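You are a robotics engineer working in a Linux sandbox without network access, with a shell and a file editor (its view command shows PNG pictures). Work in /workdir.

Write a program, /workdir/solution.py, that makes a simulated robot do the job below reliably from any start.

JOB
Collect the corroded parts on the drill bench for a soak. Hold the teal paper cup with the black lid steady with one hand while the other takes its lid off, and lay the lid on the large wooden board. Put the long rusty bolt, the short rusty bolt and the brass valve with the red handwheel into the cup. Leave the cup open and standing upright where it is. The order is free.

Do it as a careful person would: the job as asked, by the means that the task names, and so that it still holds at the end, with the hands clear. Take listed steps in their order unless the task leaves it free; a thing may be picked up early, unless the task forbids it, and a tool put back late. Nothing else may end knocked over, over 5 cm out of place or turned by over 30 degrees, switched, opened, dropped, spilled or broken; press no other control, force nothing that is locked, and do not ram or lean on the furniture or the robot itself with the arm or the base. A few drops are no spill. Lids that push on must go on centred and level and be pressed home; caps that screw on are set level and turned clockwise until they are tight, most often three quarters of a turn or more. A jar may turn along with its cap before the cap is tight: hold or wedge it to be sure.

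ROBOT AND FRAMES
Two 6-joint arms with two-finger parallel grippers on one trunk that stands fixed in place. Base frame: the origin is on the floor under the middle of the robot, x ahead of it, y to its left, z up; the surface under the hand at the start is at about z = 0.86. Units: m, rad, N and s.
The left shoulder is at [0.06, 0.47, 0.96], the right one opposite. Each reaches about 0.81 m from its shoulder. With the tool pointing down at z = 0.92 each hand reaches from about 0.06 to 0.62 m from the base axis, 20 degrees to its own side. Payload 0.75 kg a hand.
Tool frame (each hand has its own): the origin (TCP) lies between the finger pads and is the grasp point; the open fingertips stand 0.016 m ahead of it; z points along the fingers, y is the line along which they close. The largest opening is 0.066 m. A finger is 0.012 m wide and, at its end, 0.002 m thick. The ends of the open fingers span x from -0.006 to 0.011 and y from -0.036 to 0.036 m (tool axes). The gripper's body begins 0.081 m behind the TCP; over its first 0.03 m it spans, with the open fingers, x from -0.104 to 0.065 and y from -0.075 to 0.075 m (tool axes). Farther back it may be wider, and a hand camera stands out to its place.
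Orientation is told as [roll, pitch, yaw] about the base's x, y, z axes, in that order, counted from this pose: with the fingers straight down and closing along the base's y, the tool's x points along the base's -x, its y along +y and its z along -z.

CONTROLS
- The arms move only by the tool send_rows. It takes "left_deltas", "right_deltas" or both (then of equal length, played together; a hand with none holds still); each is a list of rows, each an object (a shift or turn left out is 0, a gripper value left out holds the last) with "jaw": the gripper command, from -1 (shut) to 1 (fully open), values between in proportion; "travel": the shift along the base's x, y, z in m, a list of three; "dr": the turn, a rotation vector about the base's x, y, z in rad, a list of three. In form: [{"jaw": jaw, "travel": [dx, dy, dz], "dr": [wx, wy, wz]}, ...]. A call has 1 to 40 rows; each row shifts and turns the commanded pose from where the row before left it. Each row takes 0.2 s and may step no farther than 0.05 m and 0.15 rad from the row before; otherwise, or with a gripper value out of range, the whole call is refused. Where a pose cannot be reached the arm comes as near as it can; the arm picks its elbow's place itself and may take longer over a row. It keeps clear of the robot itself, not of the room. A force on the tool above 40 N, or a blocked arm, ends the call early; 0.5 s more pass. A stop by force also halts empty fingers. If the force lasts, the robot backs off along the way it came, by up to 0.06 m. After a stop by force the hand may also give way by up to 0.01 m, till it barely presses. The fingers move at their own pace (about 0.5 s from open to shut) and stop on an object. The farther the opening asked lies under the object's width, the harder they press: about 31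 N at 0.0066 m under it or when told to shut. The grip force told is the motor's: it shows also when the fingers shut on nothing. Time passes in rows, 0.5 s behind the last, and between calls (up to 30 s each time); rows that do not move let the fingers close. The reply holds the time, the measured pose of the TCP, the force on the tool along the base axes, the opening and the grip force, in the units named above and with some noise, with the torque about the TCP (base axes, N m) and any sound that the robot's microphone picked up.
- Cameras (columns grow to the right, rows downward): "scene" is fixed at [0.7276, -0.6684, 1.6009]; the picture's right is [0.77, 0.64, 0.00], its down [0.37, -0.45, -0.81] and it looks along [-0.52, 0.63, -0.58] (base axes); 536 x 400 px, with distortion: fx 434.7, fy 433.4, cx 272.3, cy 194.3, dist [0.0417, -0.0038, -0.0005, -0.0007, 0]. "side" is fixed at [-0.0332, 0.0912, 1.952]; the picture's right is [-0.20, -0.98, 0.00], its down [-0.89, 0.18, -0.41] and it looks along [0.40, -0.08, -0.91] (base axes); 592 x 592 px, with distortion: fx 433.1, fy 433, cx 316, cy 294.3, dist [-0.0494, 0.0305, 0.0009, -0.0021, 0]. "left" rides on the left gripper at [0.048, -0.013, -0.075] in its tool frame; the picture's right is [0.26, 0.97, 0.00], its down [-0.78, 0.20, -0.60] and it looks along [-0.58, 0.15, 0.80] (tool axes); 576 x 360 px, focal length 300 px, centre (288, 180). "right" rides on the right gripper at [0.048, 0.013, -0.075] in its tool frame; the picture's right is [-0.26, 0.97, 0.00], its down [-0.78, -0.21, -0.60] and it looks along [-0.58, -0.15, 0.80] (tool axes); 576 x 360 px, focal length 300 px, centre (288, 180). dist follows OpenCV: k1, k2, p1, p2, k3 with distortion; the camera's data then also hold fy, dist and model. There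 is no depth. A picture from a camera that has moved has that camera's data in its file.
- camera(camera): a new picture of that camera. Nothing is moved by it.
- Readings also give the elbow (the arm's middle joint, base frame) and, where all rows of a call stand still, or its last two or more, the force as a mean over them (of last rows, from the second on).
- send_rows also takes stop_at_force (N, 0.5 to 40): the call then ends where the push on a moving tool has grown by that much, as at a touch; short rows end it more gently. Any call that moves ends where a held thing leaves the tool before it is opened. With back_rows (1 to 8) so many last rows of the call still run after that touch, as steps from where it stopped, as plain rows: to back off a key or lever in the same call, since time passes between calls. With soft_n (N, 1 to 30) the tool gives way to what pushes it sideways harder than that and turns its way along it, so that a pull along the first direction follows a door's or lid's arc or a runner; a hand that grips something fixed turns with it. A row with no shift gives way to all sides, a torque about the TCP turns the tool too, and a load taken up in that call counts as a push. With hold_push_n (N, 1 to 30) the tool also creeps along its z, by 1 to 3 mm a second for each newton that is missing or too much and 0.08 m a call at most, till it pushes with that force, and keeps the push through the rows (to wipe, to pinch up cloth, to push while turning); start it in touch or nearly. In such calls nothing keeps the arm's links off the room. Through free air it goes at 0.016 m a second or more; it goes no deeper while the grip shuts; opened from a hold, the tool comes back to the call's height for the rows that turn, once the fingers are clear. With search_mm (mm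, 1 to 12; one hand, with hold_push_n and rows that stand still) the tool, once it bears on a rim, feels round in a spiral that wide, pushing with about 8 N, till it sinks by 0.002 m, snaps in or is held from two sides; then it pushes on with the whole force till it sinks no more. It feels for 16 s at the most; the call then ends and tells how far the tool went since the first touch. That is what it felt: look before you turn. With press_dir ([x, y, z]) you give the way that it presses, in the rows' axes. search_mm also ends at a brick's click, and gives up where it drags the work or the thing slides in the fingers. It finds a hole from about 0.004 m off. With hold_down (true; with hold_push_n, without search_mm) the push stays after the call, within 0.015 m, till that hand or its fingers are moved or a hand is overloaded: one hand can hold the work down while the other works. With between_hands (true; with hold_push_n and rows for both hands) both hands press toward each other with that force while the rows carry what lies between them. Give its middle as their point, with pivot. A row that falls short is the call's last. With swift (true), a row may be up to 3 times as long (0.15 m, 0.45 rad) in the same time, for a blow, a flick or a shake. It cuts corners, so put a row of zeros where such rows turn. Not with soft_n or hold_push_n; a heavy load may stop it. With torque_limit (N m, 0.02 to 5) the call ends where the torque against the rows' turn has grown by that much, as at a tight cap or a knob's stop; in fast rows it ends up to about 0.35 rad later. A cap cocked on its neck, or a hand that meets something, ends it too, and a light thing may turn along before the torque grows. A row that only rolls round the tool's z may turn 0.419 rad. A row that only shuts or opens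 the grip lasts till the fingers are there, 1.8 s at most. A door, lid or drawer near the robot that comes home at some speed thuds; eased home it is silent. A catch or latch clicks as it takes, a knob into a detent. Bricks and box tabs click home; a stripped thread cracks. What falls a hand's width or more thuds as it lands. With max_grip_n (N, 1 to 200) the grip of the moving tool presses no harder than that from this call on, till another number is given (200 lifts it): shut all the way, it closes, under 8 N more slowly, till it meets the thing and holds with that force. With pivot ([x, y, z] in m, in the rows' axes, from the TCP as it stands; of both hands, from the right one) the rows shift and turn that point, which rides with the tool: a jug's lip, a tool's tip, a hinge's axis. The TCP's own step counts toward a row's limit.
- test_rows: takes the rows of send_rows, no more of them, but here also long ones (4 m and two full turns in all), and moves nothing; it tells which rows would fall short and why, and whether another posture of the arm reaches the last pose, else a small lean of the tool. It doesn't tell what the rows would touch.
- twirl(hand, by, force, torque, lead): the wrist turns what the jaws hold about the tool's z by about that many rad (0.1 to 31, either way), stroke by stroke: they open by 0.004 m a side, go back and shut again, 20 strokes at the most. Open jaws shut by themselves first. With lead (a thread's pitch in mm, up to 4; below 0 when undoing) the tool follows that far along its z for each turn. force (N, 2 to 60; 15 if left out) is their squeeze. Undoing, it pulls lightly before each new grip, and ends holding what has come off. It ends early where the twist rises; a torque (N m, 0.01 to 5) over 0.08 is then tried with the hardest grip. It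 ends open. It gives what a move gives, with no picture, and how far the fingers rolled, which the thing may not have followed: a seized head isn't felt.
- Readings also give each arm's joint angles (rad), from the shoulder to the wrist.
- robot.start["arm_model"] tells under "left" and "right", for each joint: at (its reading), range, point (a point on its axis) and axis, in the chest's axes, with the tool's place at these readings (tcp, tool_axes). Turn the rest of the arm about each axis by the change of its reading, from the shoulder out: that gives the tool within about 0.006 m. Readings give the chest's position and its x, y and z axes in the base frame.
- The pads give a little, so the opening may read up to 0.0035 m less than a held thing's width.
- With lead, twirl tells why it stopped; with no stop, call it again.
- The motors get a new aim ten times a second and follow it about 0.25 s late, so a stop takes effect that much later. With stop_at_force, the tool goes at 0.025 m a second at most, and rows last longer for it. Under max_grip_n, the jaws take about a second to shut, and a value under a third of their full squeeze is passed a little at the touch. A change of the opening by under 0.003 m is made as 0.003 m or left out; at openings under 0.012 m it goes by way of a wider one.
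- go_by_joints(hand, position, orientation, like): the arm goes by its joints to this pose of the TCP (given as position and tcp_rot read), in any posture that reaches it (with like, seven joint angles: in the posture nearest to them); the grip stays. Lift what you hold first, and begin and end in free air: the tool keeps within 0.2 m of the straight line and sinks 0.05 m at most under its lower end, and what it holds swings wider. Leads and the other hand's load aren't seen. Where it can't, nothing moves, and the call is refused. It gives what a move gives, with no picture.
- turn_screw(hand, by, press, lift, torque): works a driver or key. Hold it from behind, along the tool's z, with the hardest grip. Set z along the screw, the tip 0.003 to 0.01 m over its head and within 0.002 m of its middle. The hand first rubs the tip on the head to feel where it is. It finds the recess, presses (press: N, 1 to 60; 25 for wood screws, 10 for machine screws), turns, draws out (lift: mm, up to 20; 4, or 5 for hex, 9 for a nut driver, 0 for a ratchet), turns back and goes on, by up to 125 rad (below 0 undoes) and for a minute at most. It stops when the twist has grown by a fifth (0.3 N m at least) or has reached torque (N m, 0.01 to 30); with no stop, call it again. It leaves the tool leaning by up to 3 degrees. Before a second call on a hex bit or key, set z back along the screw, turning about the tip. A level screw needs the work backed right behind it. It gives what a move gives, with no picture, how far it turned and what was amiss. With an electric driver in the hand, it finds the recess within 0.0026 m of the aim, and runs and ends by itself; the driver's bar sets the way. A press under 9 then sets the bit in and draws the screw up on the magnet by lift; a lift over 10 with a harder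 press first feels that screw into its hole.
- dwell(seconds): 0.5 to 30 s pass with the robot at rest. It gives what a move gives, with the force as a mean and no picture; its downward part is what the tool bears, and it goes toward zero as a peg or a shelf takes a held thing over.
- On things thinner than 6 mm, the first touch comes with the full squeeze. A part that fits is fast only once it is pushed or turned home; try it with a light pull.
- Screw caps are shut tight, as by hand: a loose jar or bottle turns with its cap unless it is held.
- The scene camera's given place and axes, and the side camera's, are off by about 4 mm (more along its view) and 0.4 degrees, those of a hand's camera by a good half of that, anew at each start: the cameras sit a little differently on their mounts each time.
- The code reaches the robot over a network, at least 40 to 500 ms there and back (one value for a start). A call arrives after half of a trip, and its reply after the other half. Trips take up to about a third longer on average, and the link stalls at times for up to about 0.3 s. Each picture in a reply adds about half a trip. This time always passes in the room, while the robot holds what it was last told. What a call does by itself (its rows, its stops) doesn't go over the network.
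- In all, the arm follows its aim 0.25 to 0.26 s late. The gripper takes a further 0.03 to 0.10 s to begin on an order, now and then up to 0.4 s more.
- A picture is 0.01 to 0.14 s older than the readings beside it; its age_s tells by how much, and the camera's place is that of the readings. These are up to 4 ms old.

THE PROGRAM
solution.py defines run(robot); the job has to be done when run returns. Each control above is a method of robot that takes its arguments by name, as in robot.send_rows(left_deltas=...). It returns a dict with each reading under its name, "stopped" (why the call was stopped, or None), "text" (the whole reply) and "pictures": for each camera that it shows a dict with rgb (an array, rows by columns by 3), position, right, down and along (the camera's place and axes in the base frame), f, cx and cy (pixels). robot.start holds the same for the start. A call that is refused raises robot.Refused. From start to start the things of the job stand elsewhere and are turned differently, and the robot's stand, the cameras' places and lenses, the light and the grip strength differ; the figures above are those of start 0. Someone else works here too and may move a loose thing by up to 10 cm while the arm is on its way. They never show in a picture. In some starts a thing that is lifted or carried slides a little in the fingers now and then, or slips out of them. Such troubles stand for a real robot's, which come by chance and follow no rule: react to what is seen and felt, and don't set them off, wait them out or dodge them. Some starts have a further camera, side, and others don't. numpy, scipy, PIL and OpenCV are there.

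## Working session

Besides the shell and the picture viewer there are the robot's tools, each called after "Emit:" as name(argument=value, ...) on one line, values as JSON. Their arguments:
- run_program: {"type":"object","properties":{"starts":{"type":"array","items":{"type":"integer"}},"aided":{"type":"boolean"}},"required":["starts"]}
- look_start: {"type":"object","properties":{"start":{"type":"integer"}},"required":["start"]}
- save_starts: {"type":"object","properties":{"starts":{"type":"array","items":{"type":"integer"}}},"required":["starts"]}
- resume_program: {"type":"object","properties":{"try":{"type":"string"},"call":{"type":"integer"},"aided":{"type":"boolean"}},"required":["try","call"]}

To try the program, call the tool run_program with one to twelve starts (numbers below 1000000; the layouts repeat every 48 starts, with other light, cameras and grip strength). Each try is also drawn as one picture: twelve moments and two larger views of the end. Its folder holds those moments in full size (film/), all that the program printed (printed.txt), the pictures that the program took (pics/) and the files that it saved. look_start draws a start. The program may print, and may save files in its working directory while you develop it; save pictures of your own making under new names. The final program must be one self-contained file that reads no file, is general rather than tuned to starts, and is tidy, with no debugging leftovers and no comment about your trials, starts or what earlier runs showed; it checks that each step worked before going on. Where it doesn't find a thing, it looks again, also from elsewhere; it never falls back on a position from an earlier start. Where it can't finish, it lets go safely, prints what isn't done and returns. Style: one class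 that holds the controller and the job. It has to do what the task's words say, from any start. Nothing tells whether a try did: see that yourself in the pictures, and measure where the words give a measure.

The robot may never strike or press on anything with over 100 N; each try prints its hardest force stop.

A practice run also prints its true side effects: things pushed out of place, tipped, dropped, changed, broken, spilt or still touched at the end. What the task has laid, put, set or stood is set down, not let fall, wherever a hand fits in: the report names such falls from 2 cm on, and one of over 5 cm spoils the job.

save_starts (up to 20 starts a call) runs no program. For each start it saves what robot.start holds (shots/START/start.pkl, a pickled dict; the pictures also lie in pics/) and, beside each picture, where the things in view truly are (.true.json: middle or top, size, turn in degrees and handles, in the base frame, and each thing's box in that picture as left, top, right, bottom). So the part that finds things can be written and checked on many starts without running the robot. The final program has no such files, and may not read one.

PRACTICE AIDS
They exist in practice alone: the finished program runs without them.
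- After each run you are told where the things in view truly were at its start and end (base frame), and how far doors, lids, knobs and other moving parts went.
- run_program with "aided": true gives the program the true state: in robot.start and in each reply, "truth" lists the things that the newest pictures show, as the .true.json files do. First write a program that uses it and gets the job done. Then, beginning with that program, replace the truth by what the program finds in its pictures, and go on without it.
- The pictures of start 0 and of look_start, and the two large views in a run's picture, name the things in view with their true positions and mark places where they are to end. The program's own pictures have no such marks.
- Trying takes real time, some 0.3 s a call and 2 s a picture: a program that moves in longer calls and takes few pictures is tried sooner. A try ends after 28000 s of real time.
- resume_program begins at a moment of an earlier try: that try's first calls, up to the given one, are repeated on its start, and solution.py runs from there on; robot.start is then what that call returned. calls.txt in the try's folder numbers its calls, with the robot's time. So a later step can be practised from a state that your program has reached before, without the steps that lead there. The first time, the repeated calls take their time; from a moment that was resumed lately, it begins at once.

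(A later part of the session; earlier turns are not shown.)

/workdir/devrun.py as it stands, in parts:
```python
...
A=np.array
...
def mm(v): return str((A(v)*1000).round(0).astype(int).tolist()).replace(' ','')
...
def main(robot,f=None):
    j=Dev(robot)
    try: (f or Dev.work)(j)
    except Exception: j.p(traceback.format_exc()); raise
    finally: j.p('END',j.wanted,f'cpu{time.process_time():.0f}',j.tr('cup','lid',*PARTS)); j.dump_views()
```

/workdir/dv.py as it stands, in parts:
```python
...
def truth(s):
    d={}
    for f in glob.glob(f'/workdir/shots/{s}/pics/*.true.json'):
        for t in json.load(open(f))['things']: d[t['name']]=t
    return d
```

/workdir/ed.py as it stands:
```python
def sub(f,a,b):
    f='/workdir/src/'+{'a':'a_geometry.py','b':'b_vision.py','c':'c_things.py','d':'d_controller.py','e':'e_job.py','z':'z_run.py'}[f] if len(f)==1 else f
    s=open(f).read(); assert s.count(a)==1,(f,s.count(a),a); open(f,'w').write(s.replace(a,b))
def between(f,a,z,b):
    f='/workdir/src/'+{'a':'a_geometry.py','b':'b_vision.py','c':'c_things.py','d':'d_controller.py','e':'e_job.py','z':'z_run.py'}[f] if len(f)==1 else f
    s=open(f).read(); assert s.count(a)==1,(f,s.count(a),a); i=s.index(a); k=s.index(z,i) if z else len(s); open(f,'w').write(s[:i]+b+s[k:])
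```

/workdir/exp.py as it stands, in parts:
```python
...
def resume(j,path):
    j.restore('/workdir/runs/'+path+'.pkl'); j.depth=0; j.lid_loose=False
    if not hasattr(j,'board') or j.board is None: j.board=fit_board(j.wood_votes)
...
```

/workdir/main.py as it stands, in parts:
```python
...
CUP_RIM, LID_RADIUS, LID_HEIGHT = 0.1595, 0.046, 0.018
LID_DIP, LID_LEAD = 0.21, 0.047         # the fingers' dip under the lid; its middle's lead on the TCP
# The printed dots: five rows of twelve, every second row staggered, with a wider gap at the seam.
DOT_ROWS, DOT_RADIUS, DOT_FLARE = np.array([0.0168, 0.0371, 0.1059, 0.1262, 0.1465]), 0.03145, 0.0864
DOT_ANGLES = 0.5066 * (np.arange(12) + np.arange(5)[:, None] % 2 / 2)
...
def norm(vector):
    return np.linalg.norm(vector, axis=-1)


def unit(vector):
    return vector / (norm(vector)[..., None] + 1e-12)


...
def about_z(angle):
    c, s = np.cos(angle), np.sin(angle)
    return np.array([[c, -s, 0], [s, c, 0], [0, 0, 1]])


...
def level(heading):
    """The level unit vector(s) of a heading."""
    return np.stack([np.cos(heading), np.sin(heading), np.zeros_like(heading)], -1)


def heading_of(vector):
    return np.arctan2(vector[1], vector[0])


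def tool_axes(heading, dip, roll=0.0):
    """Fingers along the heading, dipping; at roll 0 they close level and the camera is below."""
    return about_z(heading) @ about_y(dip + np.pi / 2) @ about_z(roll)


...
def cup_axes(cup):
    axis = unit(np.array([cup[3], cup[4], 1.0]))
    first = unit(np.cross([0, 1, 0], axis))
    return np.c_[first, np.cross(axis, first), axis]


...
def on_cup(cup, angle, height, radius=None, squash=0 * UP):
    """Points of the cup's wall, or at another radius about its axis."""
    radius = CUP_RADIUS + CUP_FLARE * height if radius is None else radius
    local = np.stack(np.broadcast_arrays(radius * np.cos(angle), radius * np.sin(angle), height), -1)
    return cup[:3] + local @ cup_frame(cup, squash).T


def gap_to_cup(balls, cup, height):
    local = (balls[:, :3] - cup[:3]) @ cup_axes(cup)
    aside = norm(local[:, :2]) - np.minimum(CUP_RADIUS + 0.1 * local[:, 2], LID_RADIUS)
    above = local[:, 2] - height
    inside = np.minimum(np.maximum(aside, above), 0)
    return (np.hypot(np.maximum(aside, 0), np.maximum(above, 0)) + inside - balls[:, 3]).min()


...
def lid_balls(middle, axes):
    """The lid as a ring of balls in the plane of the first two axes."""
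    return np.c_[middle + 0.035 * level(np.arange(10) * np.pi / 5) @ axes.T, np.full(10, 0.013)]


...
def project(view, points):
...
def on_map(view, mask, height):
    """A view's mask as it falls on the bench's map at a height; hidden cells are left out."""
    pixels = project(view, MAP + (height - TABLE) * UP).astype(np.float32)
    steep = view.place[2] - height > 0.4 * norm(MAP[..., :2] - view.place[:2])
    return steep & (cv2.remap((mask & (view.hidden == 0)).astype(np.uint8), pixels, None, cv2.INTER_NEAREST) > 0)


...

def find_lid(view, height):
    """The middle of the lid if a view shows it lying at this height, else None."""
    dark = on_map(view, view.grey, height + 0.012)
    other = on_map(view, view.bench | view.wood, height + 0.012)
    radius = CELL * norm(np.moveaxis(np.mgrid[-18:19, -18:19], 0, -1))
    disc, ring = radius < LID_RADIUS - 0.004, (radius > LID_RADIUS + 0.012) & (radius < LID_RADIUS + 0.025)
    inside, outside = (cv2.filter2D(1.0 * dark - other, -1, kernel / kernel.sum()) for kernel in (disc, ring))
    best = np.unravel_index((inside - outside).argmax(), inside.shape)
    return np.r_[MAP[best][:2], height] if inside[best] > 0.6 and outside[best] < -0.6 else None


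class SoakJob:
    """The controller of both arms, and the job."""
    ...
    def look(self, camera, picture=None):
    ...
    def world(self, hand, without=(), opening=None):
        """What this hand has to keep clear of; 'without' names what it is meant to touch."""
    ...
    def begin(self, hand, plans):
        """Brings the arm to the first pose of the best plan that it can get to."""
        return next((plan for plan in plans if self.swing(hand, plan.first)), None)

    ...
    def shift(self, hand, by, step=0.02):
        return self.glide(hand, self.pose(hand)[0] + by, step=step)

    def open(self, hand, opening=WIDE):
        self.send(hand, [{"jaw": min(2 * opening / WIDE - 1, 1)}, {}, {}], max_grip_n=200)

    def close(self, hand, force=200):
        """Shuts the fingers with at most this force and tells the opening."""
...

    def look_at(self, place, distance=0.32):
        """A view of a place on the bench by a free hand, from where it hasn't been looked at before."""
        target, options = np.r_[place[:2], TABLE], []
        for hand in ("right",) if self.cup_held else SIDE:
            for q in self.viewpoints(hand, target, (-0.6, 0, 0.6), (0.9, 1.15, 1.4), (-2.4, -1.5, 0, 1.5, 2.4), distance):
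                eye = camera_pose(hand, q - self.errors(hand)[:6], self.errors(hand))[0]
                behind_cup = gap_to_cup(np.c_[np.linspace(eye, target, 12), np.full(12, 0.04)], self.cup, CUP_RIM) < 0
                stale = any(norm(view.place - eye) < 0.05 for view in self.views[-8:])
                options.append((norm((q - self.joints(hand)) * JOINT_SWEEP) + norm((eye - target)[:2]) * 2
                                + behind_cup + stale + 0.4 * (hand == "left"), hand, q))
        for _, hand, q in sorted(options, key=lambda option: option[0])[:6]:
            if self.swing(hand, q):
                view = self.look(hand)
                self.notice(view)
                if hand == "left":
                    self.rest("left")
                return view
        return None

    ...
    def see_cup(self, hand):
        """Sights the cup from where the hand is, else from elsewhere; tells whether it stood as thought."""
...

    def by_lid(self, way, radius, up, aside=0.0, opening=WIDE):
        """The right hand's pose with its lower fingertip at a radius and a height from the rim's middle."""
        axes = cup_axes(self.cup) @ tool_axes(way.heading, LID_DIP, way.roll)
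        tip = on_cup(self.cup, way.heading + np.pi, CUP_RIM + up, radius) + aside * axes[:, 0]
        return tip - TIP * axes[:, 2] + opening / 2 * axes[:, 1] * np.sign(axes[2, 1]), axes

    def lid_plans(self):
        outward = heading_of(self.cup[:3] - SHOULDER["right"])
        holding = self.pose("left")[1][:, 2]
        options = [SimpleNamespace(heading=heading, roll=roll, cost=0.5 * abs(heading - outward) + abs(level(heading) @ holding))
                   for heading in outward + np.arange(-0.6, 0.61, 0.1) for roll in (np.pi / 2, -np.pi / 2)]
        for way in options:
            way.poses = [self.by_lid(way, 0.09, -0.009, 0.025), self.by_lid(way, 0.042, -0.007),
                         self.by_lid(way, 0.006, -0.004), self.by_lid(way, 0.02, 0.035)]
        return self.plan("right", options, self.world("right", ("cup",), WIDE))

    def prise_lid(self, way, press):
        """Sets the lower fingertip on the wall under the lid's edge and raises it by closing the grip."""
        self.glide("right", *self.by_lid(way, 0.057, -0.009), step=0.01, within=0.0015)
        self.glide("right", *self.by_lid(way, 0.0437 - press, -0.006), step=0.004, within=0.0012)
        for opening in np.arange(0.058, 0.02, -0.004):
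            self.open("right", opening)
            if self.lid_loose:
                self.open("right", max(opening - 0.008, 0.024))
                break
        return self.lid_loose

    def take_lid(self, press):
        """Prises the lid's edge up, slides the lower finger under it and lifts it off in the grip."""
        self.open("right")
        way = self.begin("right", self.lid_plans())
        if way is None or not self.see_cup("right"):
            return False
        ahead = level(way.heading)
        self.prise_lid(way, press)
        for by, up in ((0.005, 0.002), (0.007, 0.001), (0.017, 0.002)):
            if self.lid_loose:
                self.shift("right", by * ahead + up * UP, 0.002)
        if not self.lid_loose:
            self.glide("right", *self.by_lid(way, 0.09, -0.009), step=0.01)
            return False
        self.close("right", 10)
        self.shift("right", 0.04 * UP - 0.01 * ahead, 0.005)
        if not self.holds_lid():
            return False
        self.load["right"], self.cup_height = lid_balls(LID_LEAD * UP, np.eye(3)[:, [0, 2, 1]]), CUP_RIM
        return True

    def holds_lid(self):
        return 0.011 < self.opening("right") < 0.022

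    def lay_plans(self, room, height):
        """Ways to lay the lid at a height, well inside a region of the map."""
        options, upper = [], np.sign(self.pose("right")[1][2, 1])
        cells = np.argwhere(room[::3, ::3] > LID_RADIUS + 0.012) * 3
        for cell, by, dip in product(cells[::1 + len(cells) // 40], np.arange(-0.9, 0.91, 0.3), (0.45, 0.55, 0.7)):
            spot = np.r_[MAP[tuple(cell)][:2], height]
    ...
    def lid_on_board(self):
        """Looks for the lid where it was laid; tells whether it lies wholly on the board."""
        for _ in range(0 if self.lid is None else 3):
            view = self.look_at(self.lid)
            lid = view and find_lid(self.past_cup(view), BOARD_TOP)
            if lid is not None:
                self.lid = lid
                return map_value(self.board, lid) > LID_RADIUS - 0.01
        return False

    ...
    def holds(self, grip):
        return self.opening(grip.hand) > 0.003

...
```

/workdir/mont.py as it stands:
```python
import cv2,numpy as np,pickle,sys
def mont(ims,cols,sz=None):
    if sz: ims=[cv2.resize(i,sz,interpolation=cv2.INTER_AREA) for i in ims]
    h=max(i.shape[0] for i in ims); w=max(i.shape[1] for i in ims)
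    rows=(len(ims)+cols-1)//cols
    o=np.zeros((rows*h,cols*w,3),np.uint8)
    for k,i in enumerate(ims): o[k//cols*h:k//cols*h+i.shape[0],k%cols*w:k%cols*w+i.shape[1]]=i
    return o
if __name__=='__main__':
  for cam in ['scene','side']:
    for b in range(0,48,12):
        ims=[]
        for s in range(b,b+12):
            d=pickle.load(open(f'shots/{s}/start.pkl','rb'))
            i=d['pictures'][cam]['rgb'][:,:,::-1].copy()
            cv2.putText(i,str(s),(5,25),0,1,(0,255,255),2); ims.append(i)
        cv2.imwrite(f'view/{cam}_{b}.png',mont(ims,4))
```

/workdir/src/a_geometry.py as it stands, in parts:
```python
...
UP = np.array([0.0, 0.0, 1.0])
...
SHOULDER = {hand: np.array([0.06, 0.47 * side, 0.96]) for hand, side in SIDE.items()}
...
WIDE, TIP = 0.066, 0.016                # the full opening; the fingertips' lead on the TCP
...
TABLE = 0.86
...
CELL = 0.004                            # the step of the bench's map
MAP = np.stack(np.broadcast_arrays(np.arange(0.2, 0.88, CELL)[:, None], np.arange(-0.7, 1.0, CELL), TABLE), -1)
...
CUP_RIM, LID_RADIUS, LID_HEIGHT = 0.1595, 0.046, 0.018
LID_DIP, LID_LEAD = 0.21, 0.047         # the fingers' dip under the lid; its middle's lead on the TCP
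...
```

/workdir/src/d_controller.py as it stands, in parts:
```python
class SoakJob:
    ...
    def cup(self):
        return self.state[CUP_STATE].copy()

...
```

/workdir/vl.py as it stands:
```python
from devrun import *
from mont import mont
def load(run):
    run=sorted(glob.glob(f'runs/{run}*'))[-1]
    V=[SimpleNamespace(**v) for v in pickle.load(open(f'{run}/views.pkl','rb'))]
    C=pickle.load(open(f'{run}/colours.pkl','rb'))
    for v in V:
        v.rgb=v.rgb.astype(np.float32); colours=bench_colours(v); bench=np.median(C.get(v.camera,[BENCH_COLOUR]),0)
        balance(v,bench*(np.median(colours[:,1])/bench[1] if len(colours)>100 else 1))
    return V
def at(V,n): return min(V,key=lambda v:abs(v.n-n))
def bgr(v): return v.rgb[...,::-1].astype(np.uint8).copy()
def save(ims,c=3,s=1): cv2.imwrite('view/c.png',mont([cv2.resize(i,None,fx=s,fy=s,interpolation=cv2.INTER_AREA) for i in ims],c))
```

View /workdir/view/c.png

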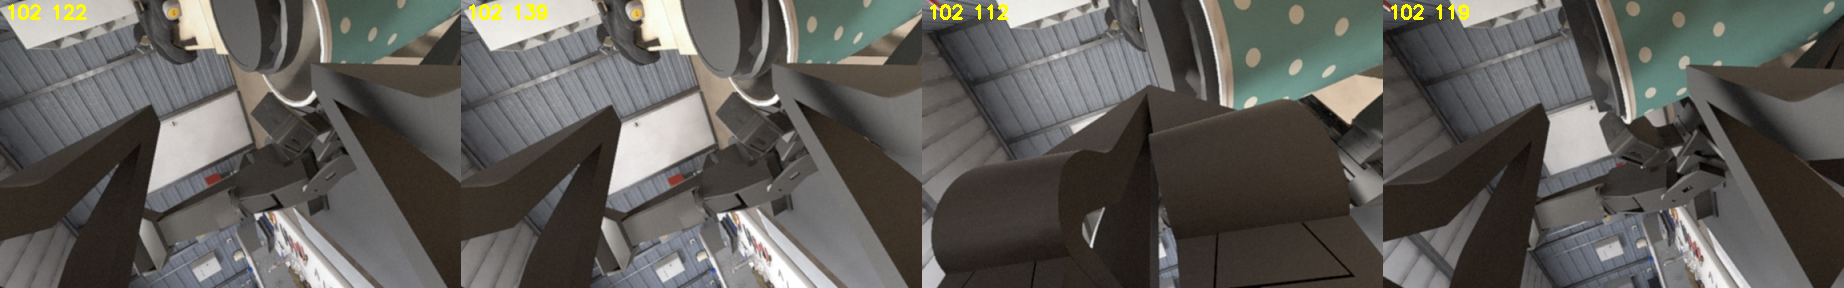

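```bash
cd /workdir && cat > t53.py <<'EOF'
from vl import *
def find_lid2(view, height):
    black = view.grey & (view.light < -0.7)
    votes = 1.0 * on_map(view, black, height + 0.011) - on_map(view, ~black, height + 0.011)
    radius = CELL * norm(np.moveaxis(np.mgrid[-18:19, -18:19], 0, -1))
    disc, ring = radius < LID_RADIUS - 0.002, (radius > LID_RADIUS + 0.002) & (radius < LID_RADIUS + 0.016)
    inside, outside = (cv2.filter2D(votes, -1, kernel / kernel.sum()) for kernel in (disc, ring))
    fit = inside - outside
    best = np.unravel_index(fit.argmax(), fit.shape)
    near = (fit > fit.max() - 0.05) & (norm(MAP - MAP[best]) < 0.01)
    return MAP[near].mean(0)[:2], inside[best], outside[best]
for run in ['044_start102','044_start103','044_start106','044_start113','039_start100','039_start101']:
    V=load(run); P=pickle.load(open(f'runs/{run}/prep.pkl','rb')); off=P['state'][24:26]-P['truth']['cup']['centre'][:2]; out=[]
    for v in V:
        if v.hand and 'lid' in v.truth:
            c=A(v.truth['lid']['centre']); px=project(v,c); el=np.degrees(np.arcsin(unit(v.place-c)[2]))
            if el>33 and 60<px[0]<516 and 40<px[1]<320 and not v.hidden[int(px[1]),int(px[0])] and v.truth['lid']['tilt']<3:
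                m,i,o=find_lid2(v,c[2]-.008); out.append(f"{'C' if c[2]>1 else 'B'}{el:.0f}{mm(m-off-c[:2])}{i:.1f}/{o:.1f}L{v.light[int(px[1]),int(px[0])]:.1f}")
    print(run,*out[:14])
EOF
python t53.py
```

```text
044_start102
044_start103 B66[-2,-3]0.9/-1.0L-1.1
044_start106 C52[-7,-1]1.0/-0.9L-1.3 B53[135,49]1.0/-0.1L-1.1 B52[-7,-1]0.8/-0.5L-1.5 B50[-5,-5]0.8/-1.0L-1.3
044_start113 C39[-14,-7]1.0/-0.0L-1.5 C67[1,-9]0.1/-0.4L-0.2 B61[-6,-4]0.9/-0.9L-1.2 B59[-2,-4]0.0/-1.0L-0.6 B69[-8,-2]0.9/-1.0L-1.2
039_start100 B67[-6,0]0.9/-0.8L-1.3
039_start101 B69[4,1]0.9/-0.8L-1.3
```

```bash
cd /workdir && cat > p1.py <<'EOF'
from ed import *
between('c','def find_lid(view, height):',None,'''def find_lid(view, height):
    """The middle of the lid if a view shows it lying at this height, else None."""
    black = view.grey & (view.light < -0.5)
    votes = 1.0 * on_map(view, black, height + 0.011) - on_map(view, ~black, height + 0.011)
    beyond = CELL * norm(np.moveaxis(np.mgrid[-18:19, -18:19], 0, -1)) - LID_RADIUS
    inside, outside = (cv2.filter2D(votes, -1, kernel / kernel.sum())
                       for kernel in (beyond < -0.002, (beyond > 0.002) & (beyond < 0.016)))
    fit = inside - outside
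    best = np.unravel_index(fit.argmax(), fit.shape)
    middle = MAP[(fit > fit[best] - 0.05) & (norm(MAP - MAP[best]) < 0.01)].mean(0)
    return np.r_[middle[:2], height] if inside[best] > 0.6 and outside[best] < -0.4 else None
''')
sub('d','''    def look_at(self, place, distance=0.32):
        """A view of a place on the bench by a free hand, from where it hasn't been looked at before."""
        target, options = np.r_[place[:2], TABLE], []''','''    def look_at(self, place, distance=0.32):
        """A view down on a place (on the bench, if no height is given) by a free hand, from a new side."""
        target, options = np.r_[place, TABLE][:3], []''')
sub('d','''                behind_cup = gap_to_cup(np.c_[np.linspace(eye, target, 12), np.full(12, 0.04)], self.cup, CUP_RIM) < 0
''','''                sight = np.c_[np.linspace(eye, target, 12), np.full(12, 0.04)]
                behind_cup = gap_to_cup(sight, self.cup, CUP_RIM) < 0
''')
sub('d','(-0.6, 0, 0.6), (0.9, 1.15, 1.4)','(-0.6, 0, 0.6), (0.9, 1.1, 1.4)')
between('e','    def by_lid(self','    def lid_plans','''    def by_lid(self, way, radius, up, aside=0.0):
        """The open right hand's pose with its lower fingertip at a radius and a height from the rim's middle."""
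        axes = cup_axes(self.cup) @ tool_axes(way.heading, LID_DIP, way.roll)
        tip = on_cup(self.cup, way.heading + np.pi, CUP_RIM + up, radius) + aside * axes[:, 0]
        return tip - TIP * axes[:, 2] + WIDE / 2 * axes[:, 1] * np.sign(axes[2, 1]), axes

''')
between('e','    def prise_lid(self','    def holds_lid','''    def prise_lid(self, way, press):
        """Raises the lid's edge on the lower fingertip by closing the grip, and slides that finger under it."""
        self.glide("right", *self.by_lid(way, 0.057, -0.009), step=0.01, within=0.0015)
        self.glide("right", *self.by_lid(way, 0.0437 - press, -0.006), step=0.004, within=0.0012)
        for opening in np.arange(0.058, 0.02, -0.004):
            self.open("right", opening)
            if self.lid_loose:
                self.open("right", max(opening - 0.008, 0.024))
                break
        for by, up in self.steps:
            if self.lid_loose:
                self.shift("right", by * level(way.heading) + up * UP, 0.002)

    def draw_lid(self, heading):
        """Presses lightly on a lid that lies loose on the rim and draws it partly over the rim's near side."""
        rim = on_cup(self.cup, 0, CUP_RIM, 0)
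        for _ in range(3):
            self.open("right")
            view = self.look_at(rim, 0.26)
            lid = view and find_lid(view, rim[2])
            if lid is not None and norm(lid - rim) < 0.05:
                break
        else:
            return False
        options, end = [], rim - LID_DRAWN * level(heading)
        for by, roll in product((0, -0.3, 0.3), np.arange(4) * np.pi / 2):
            axes = tool_axes(heading + by, 0.4, roll)
            tips = (lid + 0.04 * UP, lid + 0.021 * UP, lid + 0.015 * UP, end + 0.015 * UP, end + 0.05 * UP)
            options.append(SimpleNamespace(cost=abs(by), poses=[(tip - TIP * axes[:, 2], axes) for tip in tips]))
        self.close("right", 10)
        plan = self.begin("right", self.plan("right", options, self.world("right", ("cup",))))
        for pose, within in zip(plan.poses if plan else (), (0.002, 0.0015, None, None, None)):
            self.glide("right", *pose, step=0.004, within=within)
        return plan is not None

    def take_lid(self, press):
        """Gets the lower finger under the lid's edge and lifts the lid off in the grip."""
        plans = self.lid_plans()
        if not plans or self.lid_loose and not self.draw_lid(plans[0].heading):
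            return False
        self.open("right")
        way = self.begin("right", plans)
        if way is None or not self.see_cup("right"):
            return False
        if self.lid_loose:
            for radius in (0.085, 0.05):
                self.glide("right", *self.by_lid(way, radius, -0.009), step=0.006, within=0.002)
        else:
            self.prise_lid(way, press)
        if not self.lid_loose:
            self.glide("right", *self.by_lid(way, 0.09, -0.009), step=0.01)
            return False
        self.close("right", 10)
        self.shift("right", 0.04 * UP - 0.01 * level(way.heading), 0.005)
        if not self.holds_lid():
            return False
        self.load["right"], self.cup_height = lid_balls(LID_LEAD * UP, np.eye(3)[:, [0, 2, 1]]), CUP_RIM
        return True

''')
sub('a','''LID_DIP, LID_LEAD = 0.21, 0.047         # the fingers' dip under the lid; its middle's lead on the TCP
''','''LID_DIP, LID_LEAD = 0.21, 0.047         # the fingers' dip under the lid; its middle's lead on the TCP
LID_DRAWN = 0.024                       # how far a loose lid is drawn over the rim
''')
EOF
python p1.py; cat > solution.py <<'EOF'
import sys; sys.path.insert(0,'/workdir'); from exp import *
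def f(j):
    resume(j,'044_start102/snap119'); j.lid_loose=True; j.steps=((0.005, 0.002), (0.007, 0.001), (0.017, 0.002))
    g=j.glide
    def glide(*a,**k):
        r=g(*a,**k); j.p('g',r,mm(j.pose('right')[0]),j.tr()); return r
    j.glide=glide
    j.take_lid(0)
def run(robot): main(robot,f)
EOF
```

```text
(no output)
```

Emit:
resume_program(try="044_start102", call=119, aided=true)

```text
start 102: the program ran to its end; ended at 222 s after 31 calls; force stops 0; side effects: coffee cup is still touched; picture: runs/049_start102/film.png
truly, at the start (base frame, m): paper coffee cup middle [0.383, 0.197, 0.941], turned 81.0 degrees; long rusty bolt middle [0.412, 0.029, 0.868], turned -146.0 degrees; short rusty bolt middle [0.445, -0.244, 0.868], turned 69.0 degrees; tarnished brass valve middle [0.554, -0.187, 0.888], turned 105.0 degrees; drill vise screw middle [0.453, 0.555, 1.07], turned to -0.0 degrees (shut 0.0, open 2520.0); drill vise jaw middle [0.53, 0.555, 1.069], slid to -0.0 (shut 0.0, open 0.028); drill press chuck middle [0.585, 0.555, 1.212], turned to 0.0 degrees (shut 0.0, open 360.0); cup lid middle [0.383, 0.197, 1.032], turned 81.0 degrees; drill press table middle [0.59, 0.555, 1.041], slid to 0.06 (shut 0.0, open 0.08); drill press feed lever middle [0.62, 0.469, 1.33], turned to -0.0 degrees (shut 0.0, open 160.0); pine block middle [0.55, -0.331, 0.875], turned 0.0 degrees; table crank middle [0.72, 0.483, 1.068], turned to -0.0 degrees (shut -2160.0, open 720.0)
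truly, at the end (base frame, m): paper coffee cup middle [0.363, 0.159, 0.941], turned 80.0 degrees; long rusty bolt middle [0.412, 0.029, 0.868], turned -146.0 degrees; short rusty bolt middle [0.445, -0.244, 0.868], turned 69.0 degrees; tarnished brass valve middle [0.554, -0.187, 0.888], turned 105.0 degrees; cup lid middle [0.386, 0.187, 1.03], turned 85.0 degrees; spring clamp middle [0.296, -0.005, 0.711], turned 0.0 degrees; oak board middle [0.65, 0.0, 0.875], turned 0.0 degrees; spring clamp middle [0.296, -0.13, 0.711], turned 0.0 degrees; drill vise screw middle [0.453, 0.555, 1.07], turned to -0.0 degrees (shut 0.0, open 2520.0)
truly, parts that move: drill vise screw turns from 0 (shut) to 2520 (open) degrees: -0 at the start, -0 to -0 on the way, -0 at the end; drill vise jaw slides from 0 (shut) to 28 (open) mm: -0 at the start, -0 to -0 on the way, -0 at the end; drill press chuck turns from 0 (shut) to 360 (open) degrees: 0 at the start, 0 to 0 on the way, 0 at the end; drill press table slides from 0 (shut) to 80 (open) mm: 60 at the start, 60 to 60 on the way, 60 at the end; drill press feed lever turns from 0 (shut) to 160 (open) degrees: -0 at the start, -0 to -0 on the way, -0 at the end; table crank turns from -2160 (shut) to 720 (open) degrees: -0 at the start, -0 to -0 on the way, -0 at the end
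```

```bash
cd /workdir && sed -E 's/  +/ /g; s/ L \[.*//' runs/049_start102/log.txt | cut -c1-150
```

```text
123 175 notice right w0.080
123 175 <look_at([360,161,1022],0.26) view from 120 
125 181 closed r [383,47,1152] F [ 5. 8. -2.] op 0.0005 0.0 cup[363,159,941]y80t0 lid[386,187,1030]y85t0
132 190 g True [384,173,1070] cup[363,159,941]y80t0 lid[386,187,1030]y85t0
136 195 g True [384,174,1048] cup[363,159,941]y80t0 lid[386,187,1030]y85t0
137 196 g True [384,174,1047] cup[363,159,941]y80t0 lid[386,187,1030]y85t2
138 200 g True [354,121,1046] cup[363,159,941]y80t0 lid[386,187,1030]y85t0
139 203 g True [355,122,1077] cup[363,159,941]y80t0 lid[386,187,1030]y85t0
144 208 sight right True False 0.91 [360,161,941] [-0. 0.1] cup[363,159,941]y80t0
145 210 g True [347,68,1048] cup[363,159,941]y80t0 lid[386,187,1030]y85t0
147 214 g True [352,103,1049] cup[363,159,941]y80t0 lid[386,187,1030]y85t0
149 220 closed r [352,104,1050] F [-3. -5. 2.] op 0.0003 0.0 cup[363,159,941]y80t0 lid[386,187,1030]y85t0
150 222 g True [349,95,1087] cup[363,159,941]y80t0 lid[386,187,1030]y85t0
150 222 <take_lid(0) False from 119 cup[363,159,941]y80t0 lid[386,187,1030]y85t0
150 222 END ['long bolt', 'short bolt', 'valve'] cpu1 cup[363,159,941]y80t0 lid[386,187,1030]y85t0 long bolt[412,29,868]y-146t3 short bolt[445,-244,86
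```

```bash
cd /workdir && cat > p2.py <<'EOF'
from ed import *
between('e','        options, end = [], rim - LID_DRAWN','    def take_lid','''        end, options = rim - LID_DRAWN * level(heading), []
        tips = [lid + 0.04 * UP, lid + 0.021 * UP, *np.linspace(lid, end, 7) + 0.015 * UP, end + 0.05 * UP]
        for by, roll in product((0, -0.3, 0.3), (np.pi / 2, -np.pi / 2)):
            axes = tool_axes(heading + by, 0.4, roll)
            options.append(SimpleNamespace(cost=abs(by), poses=[(tip - TIP * axes[:, 2], axes) for tip in tips]))
        self.close("right", 10)
        plan = self.begin("right", self.plan("right", options, self.world("right", ("cup",))))
        for i, pose in enumerate(plan.poses if plan else ()):
            self.glide("right", *pose, step=0.004, within=0.002 if i < 2 else None)
        return plan is not None

''')
EOF
python p2.py
```

```text
(no output)
```

Emit:
resume_program(try="044_start102", call=119, aided=true)

```text
start 102: the program ran to its end; ended at 229 s after 37 calls; force stops 0; side effects: coffee cup is still touched; picture: runs/050_start102/film.png
truly, at the start (base frame, m): paper coffee cup middle [0.383, 0.197, 0.941], turned 81.0 degrees; long rusty bolt middle [0.412, 0.029, 0.868], turned -146.0 degrees; short rusty bolt middle [0.445, -0.244, 0.868], turned 69.0 degrees; tarnished brass valve middle [0.554, -0.187, 0.888], turned 105.0 degrees; drill vise screw middle [0.453, 0.555, 1.07], turned to -0.0 degrees (shut 0.0, open 2520.0); drill vise jaw middle [0.53, 0.555, 1.069], slid to -0.0 (shut 0.0, open 0.028); drill press chuck middle [0.585, 0.555, 1.212], turned to 0.0 degrees (shut 0.0, open 360.0); cup lid middle [0.383, 0.197, 1.032], turned 81.0 degrees; drill press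 table middle [0.59, 0.555, 1.041], slid to 0.06 (shut 0.0, open 0.08); drill press feed lever middle [0.62, 0.469, 1.33], turned to -0.0 degrees (shut 0.0, open 160.0); pine block middle [0.55, -0.331, 0.875], turned 0.0 degrees; table crank middle [0.72, 0.483, 1.068], turned to -0.0 degrees (shut -2160.0, open 720.0)
truly, at the end (base frame, m): paper coffee cup middle [0.363, 0.159, 0.941], turned 80.0 degrees; long rusty bolt middle [0.412, 0.029, 0.868], turned -145.0 degrees; short rusty bolt middle [0.445, -0.244, 0.868], turned 69.0 degrees; tarnished brass valve middle [0.554, -0.187, 0.888], turned 105.0 degrees; cup lid middle [0.37, 0.058, 0.868], turned -98.0 degrees; spring clamp middle [0.296, -0.005, 0.711], turned 0.0 degrees; oak board middle [0.65, 0.0, 0.875], turned 0.0 degrees; spring clamp middle [0.296, -0.13, 0.711], turned 0.0 degrees; drill vise screw middle [0.453, 0.555, 1.07], turned to -0.0 degrees (shut 0.0, open 2520.0)
truly, parts that move: drill vise screw turns from 0 (shut) to 2520 (open) degrees: -0 at the start, -0 to -0 on the way, -0 at the end; drill vise jaw slides from 0 (shut) to 28 (open) mm: -0 at the start, -0 to -0 on the way, -0 at the end; drill press chuck turns from 0 (shut) to 360 (open) degrees: 0 at the start, 0 to 0 on the way, 0 at the end; drill press table slides from 0 (shut) to 80 (open) mm: 60 at the start, 60 to 60 on the way, 60 at the end; drill press feed lever turns from 0 (shut) to 160 (open) degrees: -0 at the start, -0 to -0 on the way, -0 at the end; table crank turns from -2160 (shut) to 720 (open) degrees: -0 at the start, -0 to -0 on the way, -0 at the end
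```

```bash
cd /workdir && sed -E 's/  +/ /g; s/ L \[.*//' runs/050_start102/log.txt | cut -c1-150
```

```text
123 175 notice right w0.080
123 175 <look_at([360,161,1022],0.26) view from 120 
125 182 closed r [382,48,1152] F [ 5. 8. -2.] op 0.0005 0.0 cup[363,159,941]y80t0 lid[386,187,1030]y85t0
132 190 g True [382,173,1075] cup[363,159,941]y80t0 lid[386,187,1030]y85t0
136 196 g True [383,171,1049] cup[363,159,941]y80t0 lid[385,186,1030]y85t0
137 197 g True [384,172,1047] cup[363,159,941]y80t1 lid[386,187,1030]y84t0
138 198 g True [379,162,1048] cup[363,159,941]y80t0 lid[381,178,1030]y85t0
139 200 g True [374,155,1048] cup[363,159,941]y80t0 lid[377,171,1030]y85t0
140 201 g True [369,148,1048] cup[362,159,941]y80t0 lid[372,164,1030]y85t0
141 203 g True [363,139,1047] cup[362,159,941]y80t0 lid[366,156,1030]y85t0
142 204 g True [359,130,1047] cup[362,158,941]y80t0 lid[362,147,1030]y85t0
143 206 g True [355,121,1047] cup[362,158,941]y80t0 lid[358,138,1030]y85t1
144 208 g True [356,122,1075] cup[362,159,941]y80t0 lid[358,137,1030]y85t0
148 213 sight right True False 0.91 [360,161,941] [-0. 0.] cup[363,159,941]y80t0
149 215 g True [347,68,1048] cup[363,159,941]y80t0 lid[370,58,868]y-98t180
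153 220 g True [351,101,1047] cup[363,159,941]y80t0 lid[370,58,868]y-98t180
155 226 closed r [353,102,1051] F [-0. 2. -5.] op 0.0003 0.1 cup[363,159,941]y80t0 lid[370,58,868]y-98t180
156 229 g True [351,92,1089] cup[363,159,941]y80t0 lid[370,58,868]y-98t180
156 229 <take_lid(0) False from 119 cup[363,159,941]y80t0 lid[370,58,868]y-98t180
156 229 END ['long bolt', 'short bolt', 'valve'] cpu2 cup[363,159,941]y80t0 lid[370,58,868]y-98t180 long bolt[412,29,868]y-145t3 short bolt[445,-244,8
```

```bash
cd /workdir && cat > p3.py <<'EOF'
from ed import *
sub('e','end + 0.05 * UP]','end + 0.075 * UP]')
sub('e','''        plan = self.begin("right", self.plan("right", options, self.world("right", ("cup",))))
''','''        self.lid = lid
        plan = self.begin("right", self.plan("right", options, self.world("right", ("cup", "lid"))))
''')
sub('e','''within=0.002 if i < 2 else None)
''','''within=0.002 if i < 2 else None)
            self.lid = end
''')
sub('e','self.world("right", ("cup",), WIDE))','self.world("right", ("cup", "lid"), WIDE))')
sub('e','''        self.load["right"], self.cup_height = lid_balls(LID_LEAD * UP, np.eye(3)[:, [0, 2, 1]]), CUP_RIM
''','''        self.load["right"] = lid_balls(LID_LEAD * UP, np.eye(3)[:, [0, 2, 1]])
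        self.lid, self.cup_height = None, CUP_RIM
''')
EOF
python p3.py; cat > solution.py <<'EOF'
import sys; sys.path.insert(0,'/workdir'); from exp import *
def rel(j,way):
    d=A(j.truth['lid']['centre'])-j.truth['cup']['centre']; return f"{mm(d@about_z(way.heading))}t{j.truth['lid']['tilt']}"
def home(j):
    h=j.lid_plans()[0].heading
    for k in range(3):
        j.glide('right',on_cup(j.cup,0,CUP_RIM+.085,0)-.04*level(h),tool_axes(h,.4,j.roll)); j.close('right',10); j.look('right')
        rim=on_cup(j.cup,0,CUP_RIM,0); lid=rim+(A(j.truth['lid']['centre'])-j.truth['cup']['centre'])*[1,1,0]; ax=j.pose('right')[1]
        if norm(lid-rim)>.05: return False
        j.glide('right',lid+.022*UP-TIP*ax[:,2],step=.01,within=.002)
        for t in list(np.linspace(lid,rim,5)+.015*UP)+[rim+.013*UP]*3:
            j.glide('right',t-TIP*ax[:,2],step=.004)
            if not j.lid_loose: break
        j.shift('right',.06*UP)
        if not j.lid_loose: return True
def f(j):
    resume(j,'044_start102/snap119'); j.lid_loose=True
    A_=((0.005, 0.002), (0.007, 0.001), (0.017, 0.002)); B_=((-0.009, 0.001), (0.012, 0.001), (0.007, 0.001),(0.017, 0.002))
    way=j.lid_plans()[0]; j.roll=way.roll
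    sh=j.shift; tr=[]
    def shift(*a,**k):
        r=sh(*a,**k); tr.append(rel(j,way)); return r
    j.shift=shift
    for k,steps in enumerate([A_,B_,B_,B_,B_,B_]):
        j.steps=steps; tr.clear(); ok=j.take_lid(0); p,R=j.pose('right')
        j.p('TRIAL',k,ok,*tr,mm((j.truth['lid']['centre']-p)@R))
        if ok:
            d=(A(j.truth['cup']['centre'])-j.truth['lid']['centre'])*[1,1,0]
            sh('right',d+.003*level(way.heading),.005); j.glide('right',np.r_[j.pose('right')[0][:2],1.052],step=.004); j.open('right',.03); j.open('right',.04)
            sh('right',-.04*level(way.heading),.004); j.load['right']=None; j.cup_height=CUP_RIM+LID_HEIGHT
        sh('right',-.03*level(way.heading)); sh('right',.07*UP)
        r=home(j); j.p('HOME',r,rel(j,way)); j.lid=None
        if not r: break
def run(robot): main(robot,f)
EOF
```

```text
(no output)
```

Emit:
resume_program(try="044_start102", call=119, aided=true)

```text
start 102: the program ran to its end; ended at 348 s after 119 calls; force stops 0; side effects: coffee cup is still touched; picture: runs/051_start102/film.png
truly, at the start (base frame, m): paper coffee cup middle [0.383, 0.197, 0.941], turned 81.0 degrees; long rusty bolt middle [0.412, 0.029, 0.868], turned -146.0 degrees; short rusty bolt middle [0.445, -0.244, 0.868], turned 69.0 degrees; tarnished brass valve middle [0.554, -0.187, 0.888], turned 105.0 degrees; drill vise screw middle [0.453, 0.555, 1.07], turned to -0.0 degrees (shut 0.0, open 2520.0); drill vise jaw middle [0.53, 0.555, 1.069], slid to -0.0 (shut 0.0, open 0.028); drill press chuck middle [0.585, 0.555, 1.212], turned to 0.0 degrees (shut 0.0, open 360.0); cup lid middle [0.383, 0.197, 1.032], turned 81.0 degrees; drill press table middle [0.59, 0.555, 1.041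], slid to 0.06 (shut 0.0, open 0.08); drill press feed lever middle [0.62, 0.469, 1.33], turned to -0.0 degrees (shut 0.0, open 160.0); pine block middle [0.55, -0.331, 0.875], turned 0.0 degrees; table crank middle [0.72, 0.483, 1.068], turned to -0.0 degrees (shut -2160.0, open 720.0)
truly, at the end (base frame, m): paper coffee cup middle [0.362, 0.159, 0.941], turned 80.0 degrees; long rusty bolt middle [0.412, 0.029, 0.868], turned -146.0 degrees; short rusty bolt middle [0.445, -0.244, 0.868], turned 69.0 degrees; tarnished brass valve middle [0.554, -0.187, 0.888], turned 105.0 degrees; cup lid middle [0.368, 0.168, 1.03], turned 72.0 degrees; spring clamp middle [0.296, -0.005, 0.711], turned 0.0 degrees; oak board middle [0.65, 0.0, 0.875], turned 0.0 degrees; spring clamp middle [0.296, -0.13, 0.711], turned 0.0 degrees; drill vise screw middle [0.453, 0.555, 1.07], turned to -0.0 degrees (shut 0.0, open 2520.0); drill vise jaw middle [0.53, 0.555, 1.069], slid to -0.0 (shut 0.0, open 0.028)
truly, parts that move: drill vise screw turns from 0 (shut) to 2520 (open) degrees: -0 at the start, -0 to -0 on the way, -0 at the end; drill vise jaw slides from 0 (shut) to 28 (open) mm: -0 at the start, -0 to -0 on the way, -0 at the end; drill press chuck turns from 0 (shut) to 360 (open) degrees: 0 at the start, 0 to 0 on the way, 0 at the end; drill press table slides from 0 (shut) to 80 (open) mm: 60 at the start, 60 to 60 on the way, 60 at the end; drill press feed lever turns from 0 (shut) to 160 (open) degrees: -0 at the start, -0 to -0 on the way, -0 at the end; table crank turns from -2160 (shut) to 720 (open) degrees: -0 at the start, -0 to -0 on the way, -0 at the end
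```

```bash
cd /workdir && grep -E "TRIAL|HOME|NOTE|Error" runs/051_start102/log.txt | sed -E 's/  +/ /g; s/ L \[.*//' | cut -c1-170
```

```text
154 227 TRIAL 0 True [-27,2,136]t13 [0,1,41]
167 251 NOTE send_rows ['heard: snap']
168 252 HOME True [1,0,92]t0
184 273 NOTE send_rows ['heard: pop']
192 290 TRIAL 1 False [9,3,89]t1 [9,3,89]t1 [15,2,89]t0 [31,0,89]t1 [31,0,89]t1 [3,41,75]
238 348 HOME None [10,-5,89]t0
```

```bash
cd /workdir && cat > p4.py <<'EOF'
from ed import *
between('e','    def lid_plans(self','    def holds_lid','''    def lid_plans(self):
        """Ways to come at the lid's near edge, square to the line along which the left hand holds."""
        outward = heading_of(self.cup[:3] - SHOULDER["right"])
        holding = self.pose("left")[1][:, 2]
        options = [SimpleNamespace(heading=heading, roll=roll, cost=0.5 * abs(heading - outward) + abs(level(heading) @ holding))
                   for heading in outward + np.arange(-0.6, 0.61, 0.1) for roll in (np.pi / 2, -np.pi / 2)]
        for way in options:
            way.poses = [self.by_lid(way, 0.1, -0.009, 0.025), self.by_lid(way, 0.042, -0.007),
                         self.by_lid(way, 0.025, -0.004), self.by_lid(way, 0.05, 0.035)]
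        return self.plan("right", options, self.world("right", ("cup", "lid"), WIDE))

    def face_lid(self, plans):
        """Brings the open right hand before the lid's edge; returns its way, or None."""
        self.open("right")
        way = self.begin("right", plans)
        return way if way and self.see_cup("right") else None

    def prise_lid(self, way, press):
        """Raises the lid's edge on the lower fingertip by closing the grip, and nudges the lid off its seat."""
        self.glide("right", *self.by_lid(way, 0.057, -0.009), step=0.01, within=0.0015)
        self.glide("right", *self.by_lid(way, 0.0437 - press, -0.006), step=0.004, within=0.0012)
        for opening in np.arange(0.058, 0.02, -0.004):
            self.open("right", opening)
            if self.lid_loose:
                self.open("right", max(opening - 0.008, 0.024))
                self.shift("right", 0.01 * level(way.heading) + 0.002 * UP, 0.002)
                break
        else:
            self.open("right", 0.05)
        self.shift("right", -0.065 * level(way.heading), 0.006)

    def draw_lid(self, end, heading):
        """Presses lightly on the middle of the loose lid and draws it along the rim to a place."""
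        tips = [self.lid + 0.04 * UP, self.lid + 0.021 * UP, *np.linspace(self.lid, end, 7) + 0.015 * UP, end + 0.075 * UP]
        options = []
        for by, roll in product((0, -0.3, 0.3), (np.pi / 2, -np.pi / 2)):
            axes = tool_axes(heading + by, 0.4, roll)
            options.append(SimpleNamespace(cost=abs(by), poses=[(tip - TIP * axes[:, 2], axes) for tip in tips]))
        self.close("right", 10)
        plan = self.begin("right", self.plan("right", options, self.world("right", ("cup", "lid"))))
        for i, pose in enumerate(plan.poses if plan else ()):
            self.glide("right", *pose, step=0.004, within=0.002 if i < 2 else None)
        self.open("right")

    def overhang_lid(self, heading):
        """Brings the loose lid to jut over the rim's near side; tells whether it is seen to lie so."""
        rim = on_cup(self.cup, 0, CUP_RIM, 0)
        end = rim - LID_JUT * level(heading)
        for _ in range(5):
            view = self.lid_loose and self.look_at(rim, 0.26)
            lid = find_lid(view, rim[2]) if view else None
            if lid is not None and norm(lid - rim) < 0.05:
                self.lid = lid
                if norm(lid - end) < 0.008:
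                    return True
                self.draw_lid(end, heading)
        return False

    def take_lid(self, press):
        """Loosens the lid, draws it over the rim and lifts it off by the edge that juts out."""
        plans = self.lid_plans()
        way = not self.lid_loose and self.face_lid(plans)
        if way:
            self.prise_lid(way, press)
        way = plans and self.overhang_lid(plans[0].heading) and self.face_lid(plans)
        if not way:
            return False
        for radius in (0.085, 0.05):
            self.glide("right", *self.by_lid(way, radius, -0.009), step=0.006, within=0.002)
        self.close("right", 10)
        self.shift("right", 0.04 * UP - 0.01 * level(way.heading), 0.005)
        if not self.holds_lid():
            self.shift("right", 0.03 * UP)
            self.open("right")
            return False
        self.load["right"] = lid_balls(LID_LEAD * UP, np.eye(3)[:, [0, 2, 1]])
        self.lid, self.cup_height = None, CUP_RIM
        return True

''')
sub('a','''LID_DIP, LID_LEAD = 0.21, 0.047         # the fingers' dip under the lid; its middle's lead on the TCP
LID_DRAWN = 0.024                       # how far a loose lid is drawn over the rim
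''','''LID_DIP, LID_LEAD = 0.21, 0.043         # the fingers' dip under the lid; its middle's lead on the TCP
LID_JUT = 0.024                         # how far the loose lid is drawn over the rim
''')
EOF
python p4.py; cat > solution.py <<'EOF'
import sys; sys.path.insert(0,'/workdir'); from exp import *
def rel(j,way):
    d=A(j.truth['lid']['centre'])-j.truth['cup']['centre']; return f"{mm(d@about_z(way.heading))}t{j.truth['lid']['tilt']}"
def home(j):
    h=j.lid_plans()[0].heading
    for k in range(3):
        j.glide('right',on_cup(j.cup,0,CUP_RIM+.085,0)-.04*level(h),tool_axes(h,.4,j.roll)); j.close('right',10); j.look('right')
        rim=on_cup(j.cup,0,CUP_RIM,0); lid=rim+(A(j.truth['lid']['centre'])-j.truth['cup']['centre'])*[1,1,0]; ax=j.pose('right')[1]
        if norm(lid-rim)>.05: return False
        j.glide('right',lid+.021*UP-TIP*ax[:,2],step=.01,within=.002); j.glide('right',lid+.014*UP-TIP*ax[:,2],step=.004)
        for i in range(9):
            d=(A(j.truth['cup']['centre'])-j.truth['lid']['centre'])*[1,1,0]
            j.glide('right',np.r_[(j.pose('right')[0]+d*min(1,.008/(norm(d)+1e-9)))[:2],rim[2]+.021],step=.004)
            if not j.lid_loose: break
        j.shift('right',.06*UP)
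        if not j.lid_loose: return True
def f(j):
    resume(j,'044_start102/snap95')
    way=j.lid_plans()[0]; j.roll=way.roll; tr=[]
    for n in ('prise_lid','draw_lid','overhang_lid'):
        def w(*a,_f=getattr(j,n),_n=n):
            r=_f(*a); tr.append(_n[:4]+rel(j,way)+(mm((j.lid-j.cup[:3])@about_z(way.heading)) if j.lid is not None and _n[0]!='p' else '')); return r
        setattr(j,n,w)
    sh=j.shift
    for k in range(5):
        tr.clear(); ok=j.take_lid(0); p,R=j.pose('right')
        j.p('TRIAL',k,ok,*tr,mm((j.truth['lid']['centre']-p)@R))
        if ok:
            d=(A(j.truth['cup']['centre'])-j.truth['lid']['centre'])*[1,1,0]
            sh('right',d+.003*level(way.heading),.005); j.glide('right',np.r_[j.pose('right')[0][:2],1.052],step=.004); j.open('right',.03); j.open('right',.04)
            sh('right',-.04*level(way.heading),.004); j.load['right']=None; j.cup_height=CUP_RIM+LID_HEIGHT
            sh('right',-.03*level(way.heading)); sh('right',.07*UP)
            r=home(j); j.p('HOME',r,rel(j,way)); j.lid=None
        if j.truth['lid']['centre'][2]<1: break
def run(robot): main(robot,f)
EOF
```

```text
(no output)
```

Emit:
resume_program(try="044_start102", call=95, aided=true)

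```text
start 102: the program ran to its end; ended at 240 s after 94 calls; force stops 0; side effects: coffee cup/cap on the floor; coffee cup is still touched; picture: runs/052_start102/film.png
truly, at the start (base frame, m): paper coffee cup middle [0.383, 0.197, 0.941], turned 81.0 degrees; long rusty bolt middle [0.412, 0.029, 0.868], turned -146.0 degrees; short rusty bolt middle [0.445, -0.244, 0.868], turned 69.0 degrees; tarnished brass valve middle [0.554, -0.187, 0.888], turned 105.0 degrees; drill vise screw middle [0.453, 0.555, 1.07], turned to -0.0 degrees (shut 0.0, open 2520.0); drill vise jaw middle [0.53, 0.555, 1.069], slid to -0.0 (shut 0.0, open 0.028); drill press chuck middle [0.585, 0.555, 1.212], turned to 0.0 degrees (shut 0.0, open 360.0); cup lid middle [0.383, 0.197, 1.032], turned 81.0 degrees; drill press table middle [0.59, 0.555, 1.041], slid to 0.06 (shut 0.0, open 0.08); drill press feed lever middle [0.62, 0.469, 1.33], turned to -0.0 degrees (shut 0.0, open 160.0); pine block middle [0.55, -0.331, 0.875], turned 0.0 degrees; table crank middle [0.72, 0.483, 1.068], turned to -0.0 degrees (shut -2160.0, open 720.0)
truly, at the end (base frame, m): paper coffee cup middle [0.363, 0.159, 0.941], turned 80.0 degrees; long rusty bolt middle [0.412, 0.029, 0.868], turned -146.0 degrees; short rusty bolt middle [0.445, -0.244, 0.868], turned 69.0 degrees; tarnished brass valve middle [0.554, -0.187, 0.888], turned 105.0 degrees; spring clamp middle [0.296, -0.005, 0.711], turned 0.0 degrees; oak board middle [0.65, 0.0, 0.875], turned 0.0 degrees; spring clamp middle [0.296, -0.13, 0.711], turned 0.0 degrees; drill vise screw middle [0.453, 0.555, 1.07], turned to -0.0 degrees (shut 0.0, open 2520.0)
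truly, parts that move: drill vise screw turns from 0 (shut) to 2520 (open) degrees: -0 at the start, -0 to -0 on the way, -0 at the end; drill vise jaw slides from 0 (shut) to 28 (open) mm: -0 at the start, -0 to -0 on the way, -0 at the end; drill press chuck turns from 0 (shut) to 360 (open) degrees: 0 at the start, 0 to 0 on the way, 0 at the end; drill press table slides from 0 (shut) to 80 (open) mm: 60 at the start, 60 to 60 on the way, 60 at the end; drill press feed lever turns from 0 (shut) to 160 (open) degrees: -0 at the start, -0 to -0 on the way, -0 at the end; table crank turns from -2160 (shut) to 720 (open) degrees: -0 at the start, -0 to -0 on the way, -0 at the end
```

```bash
cd /workdir; grep -E "TRIAL|HOME|NOTE|Error" runs/052_start102/log.txt | sed -E 's/  +/ /g; s/ L \[.*//' | cut -c1-270
```

```text
110 154 NOTE send_rows ['heard: pop']
114 163 NOTE go_by_joints ['heard: thud'] [326,62,1156] [ 54. 16. 72. -136. -43. -79.] [0.7, 0.2, -8.8]
129 178 TRIAL 0 False pris[-109,1,99]t6 over[-109,2,99]t6 [-130,27,57]
144 191 TRIAL 1 False over[-109,2,99]t6 [-65,62,67]
159 207 TRIAL 2 False over[-109,2,99]t6 [-64,64,68]
174 226 TRIAL 3 False over[-109,2,99]t6 [-81,73,74]
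189 240 TRIAL 4 False over[-109,2,99]t6 [-83,73,75]
```

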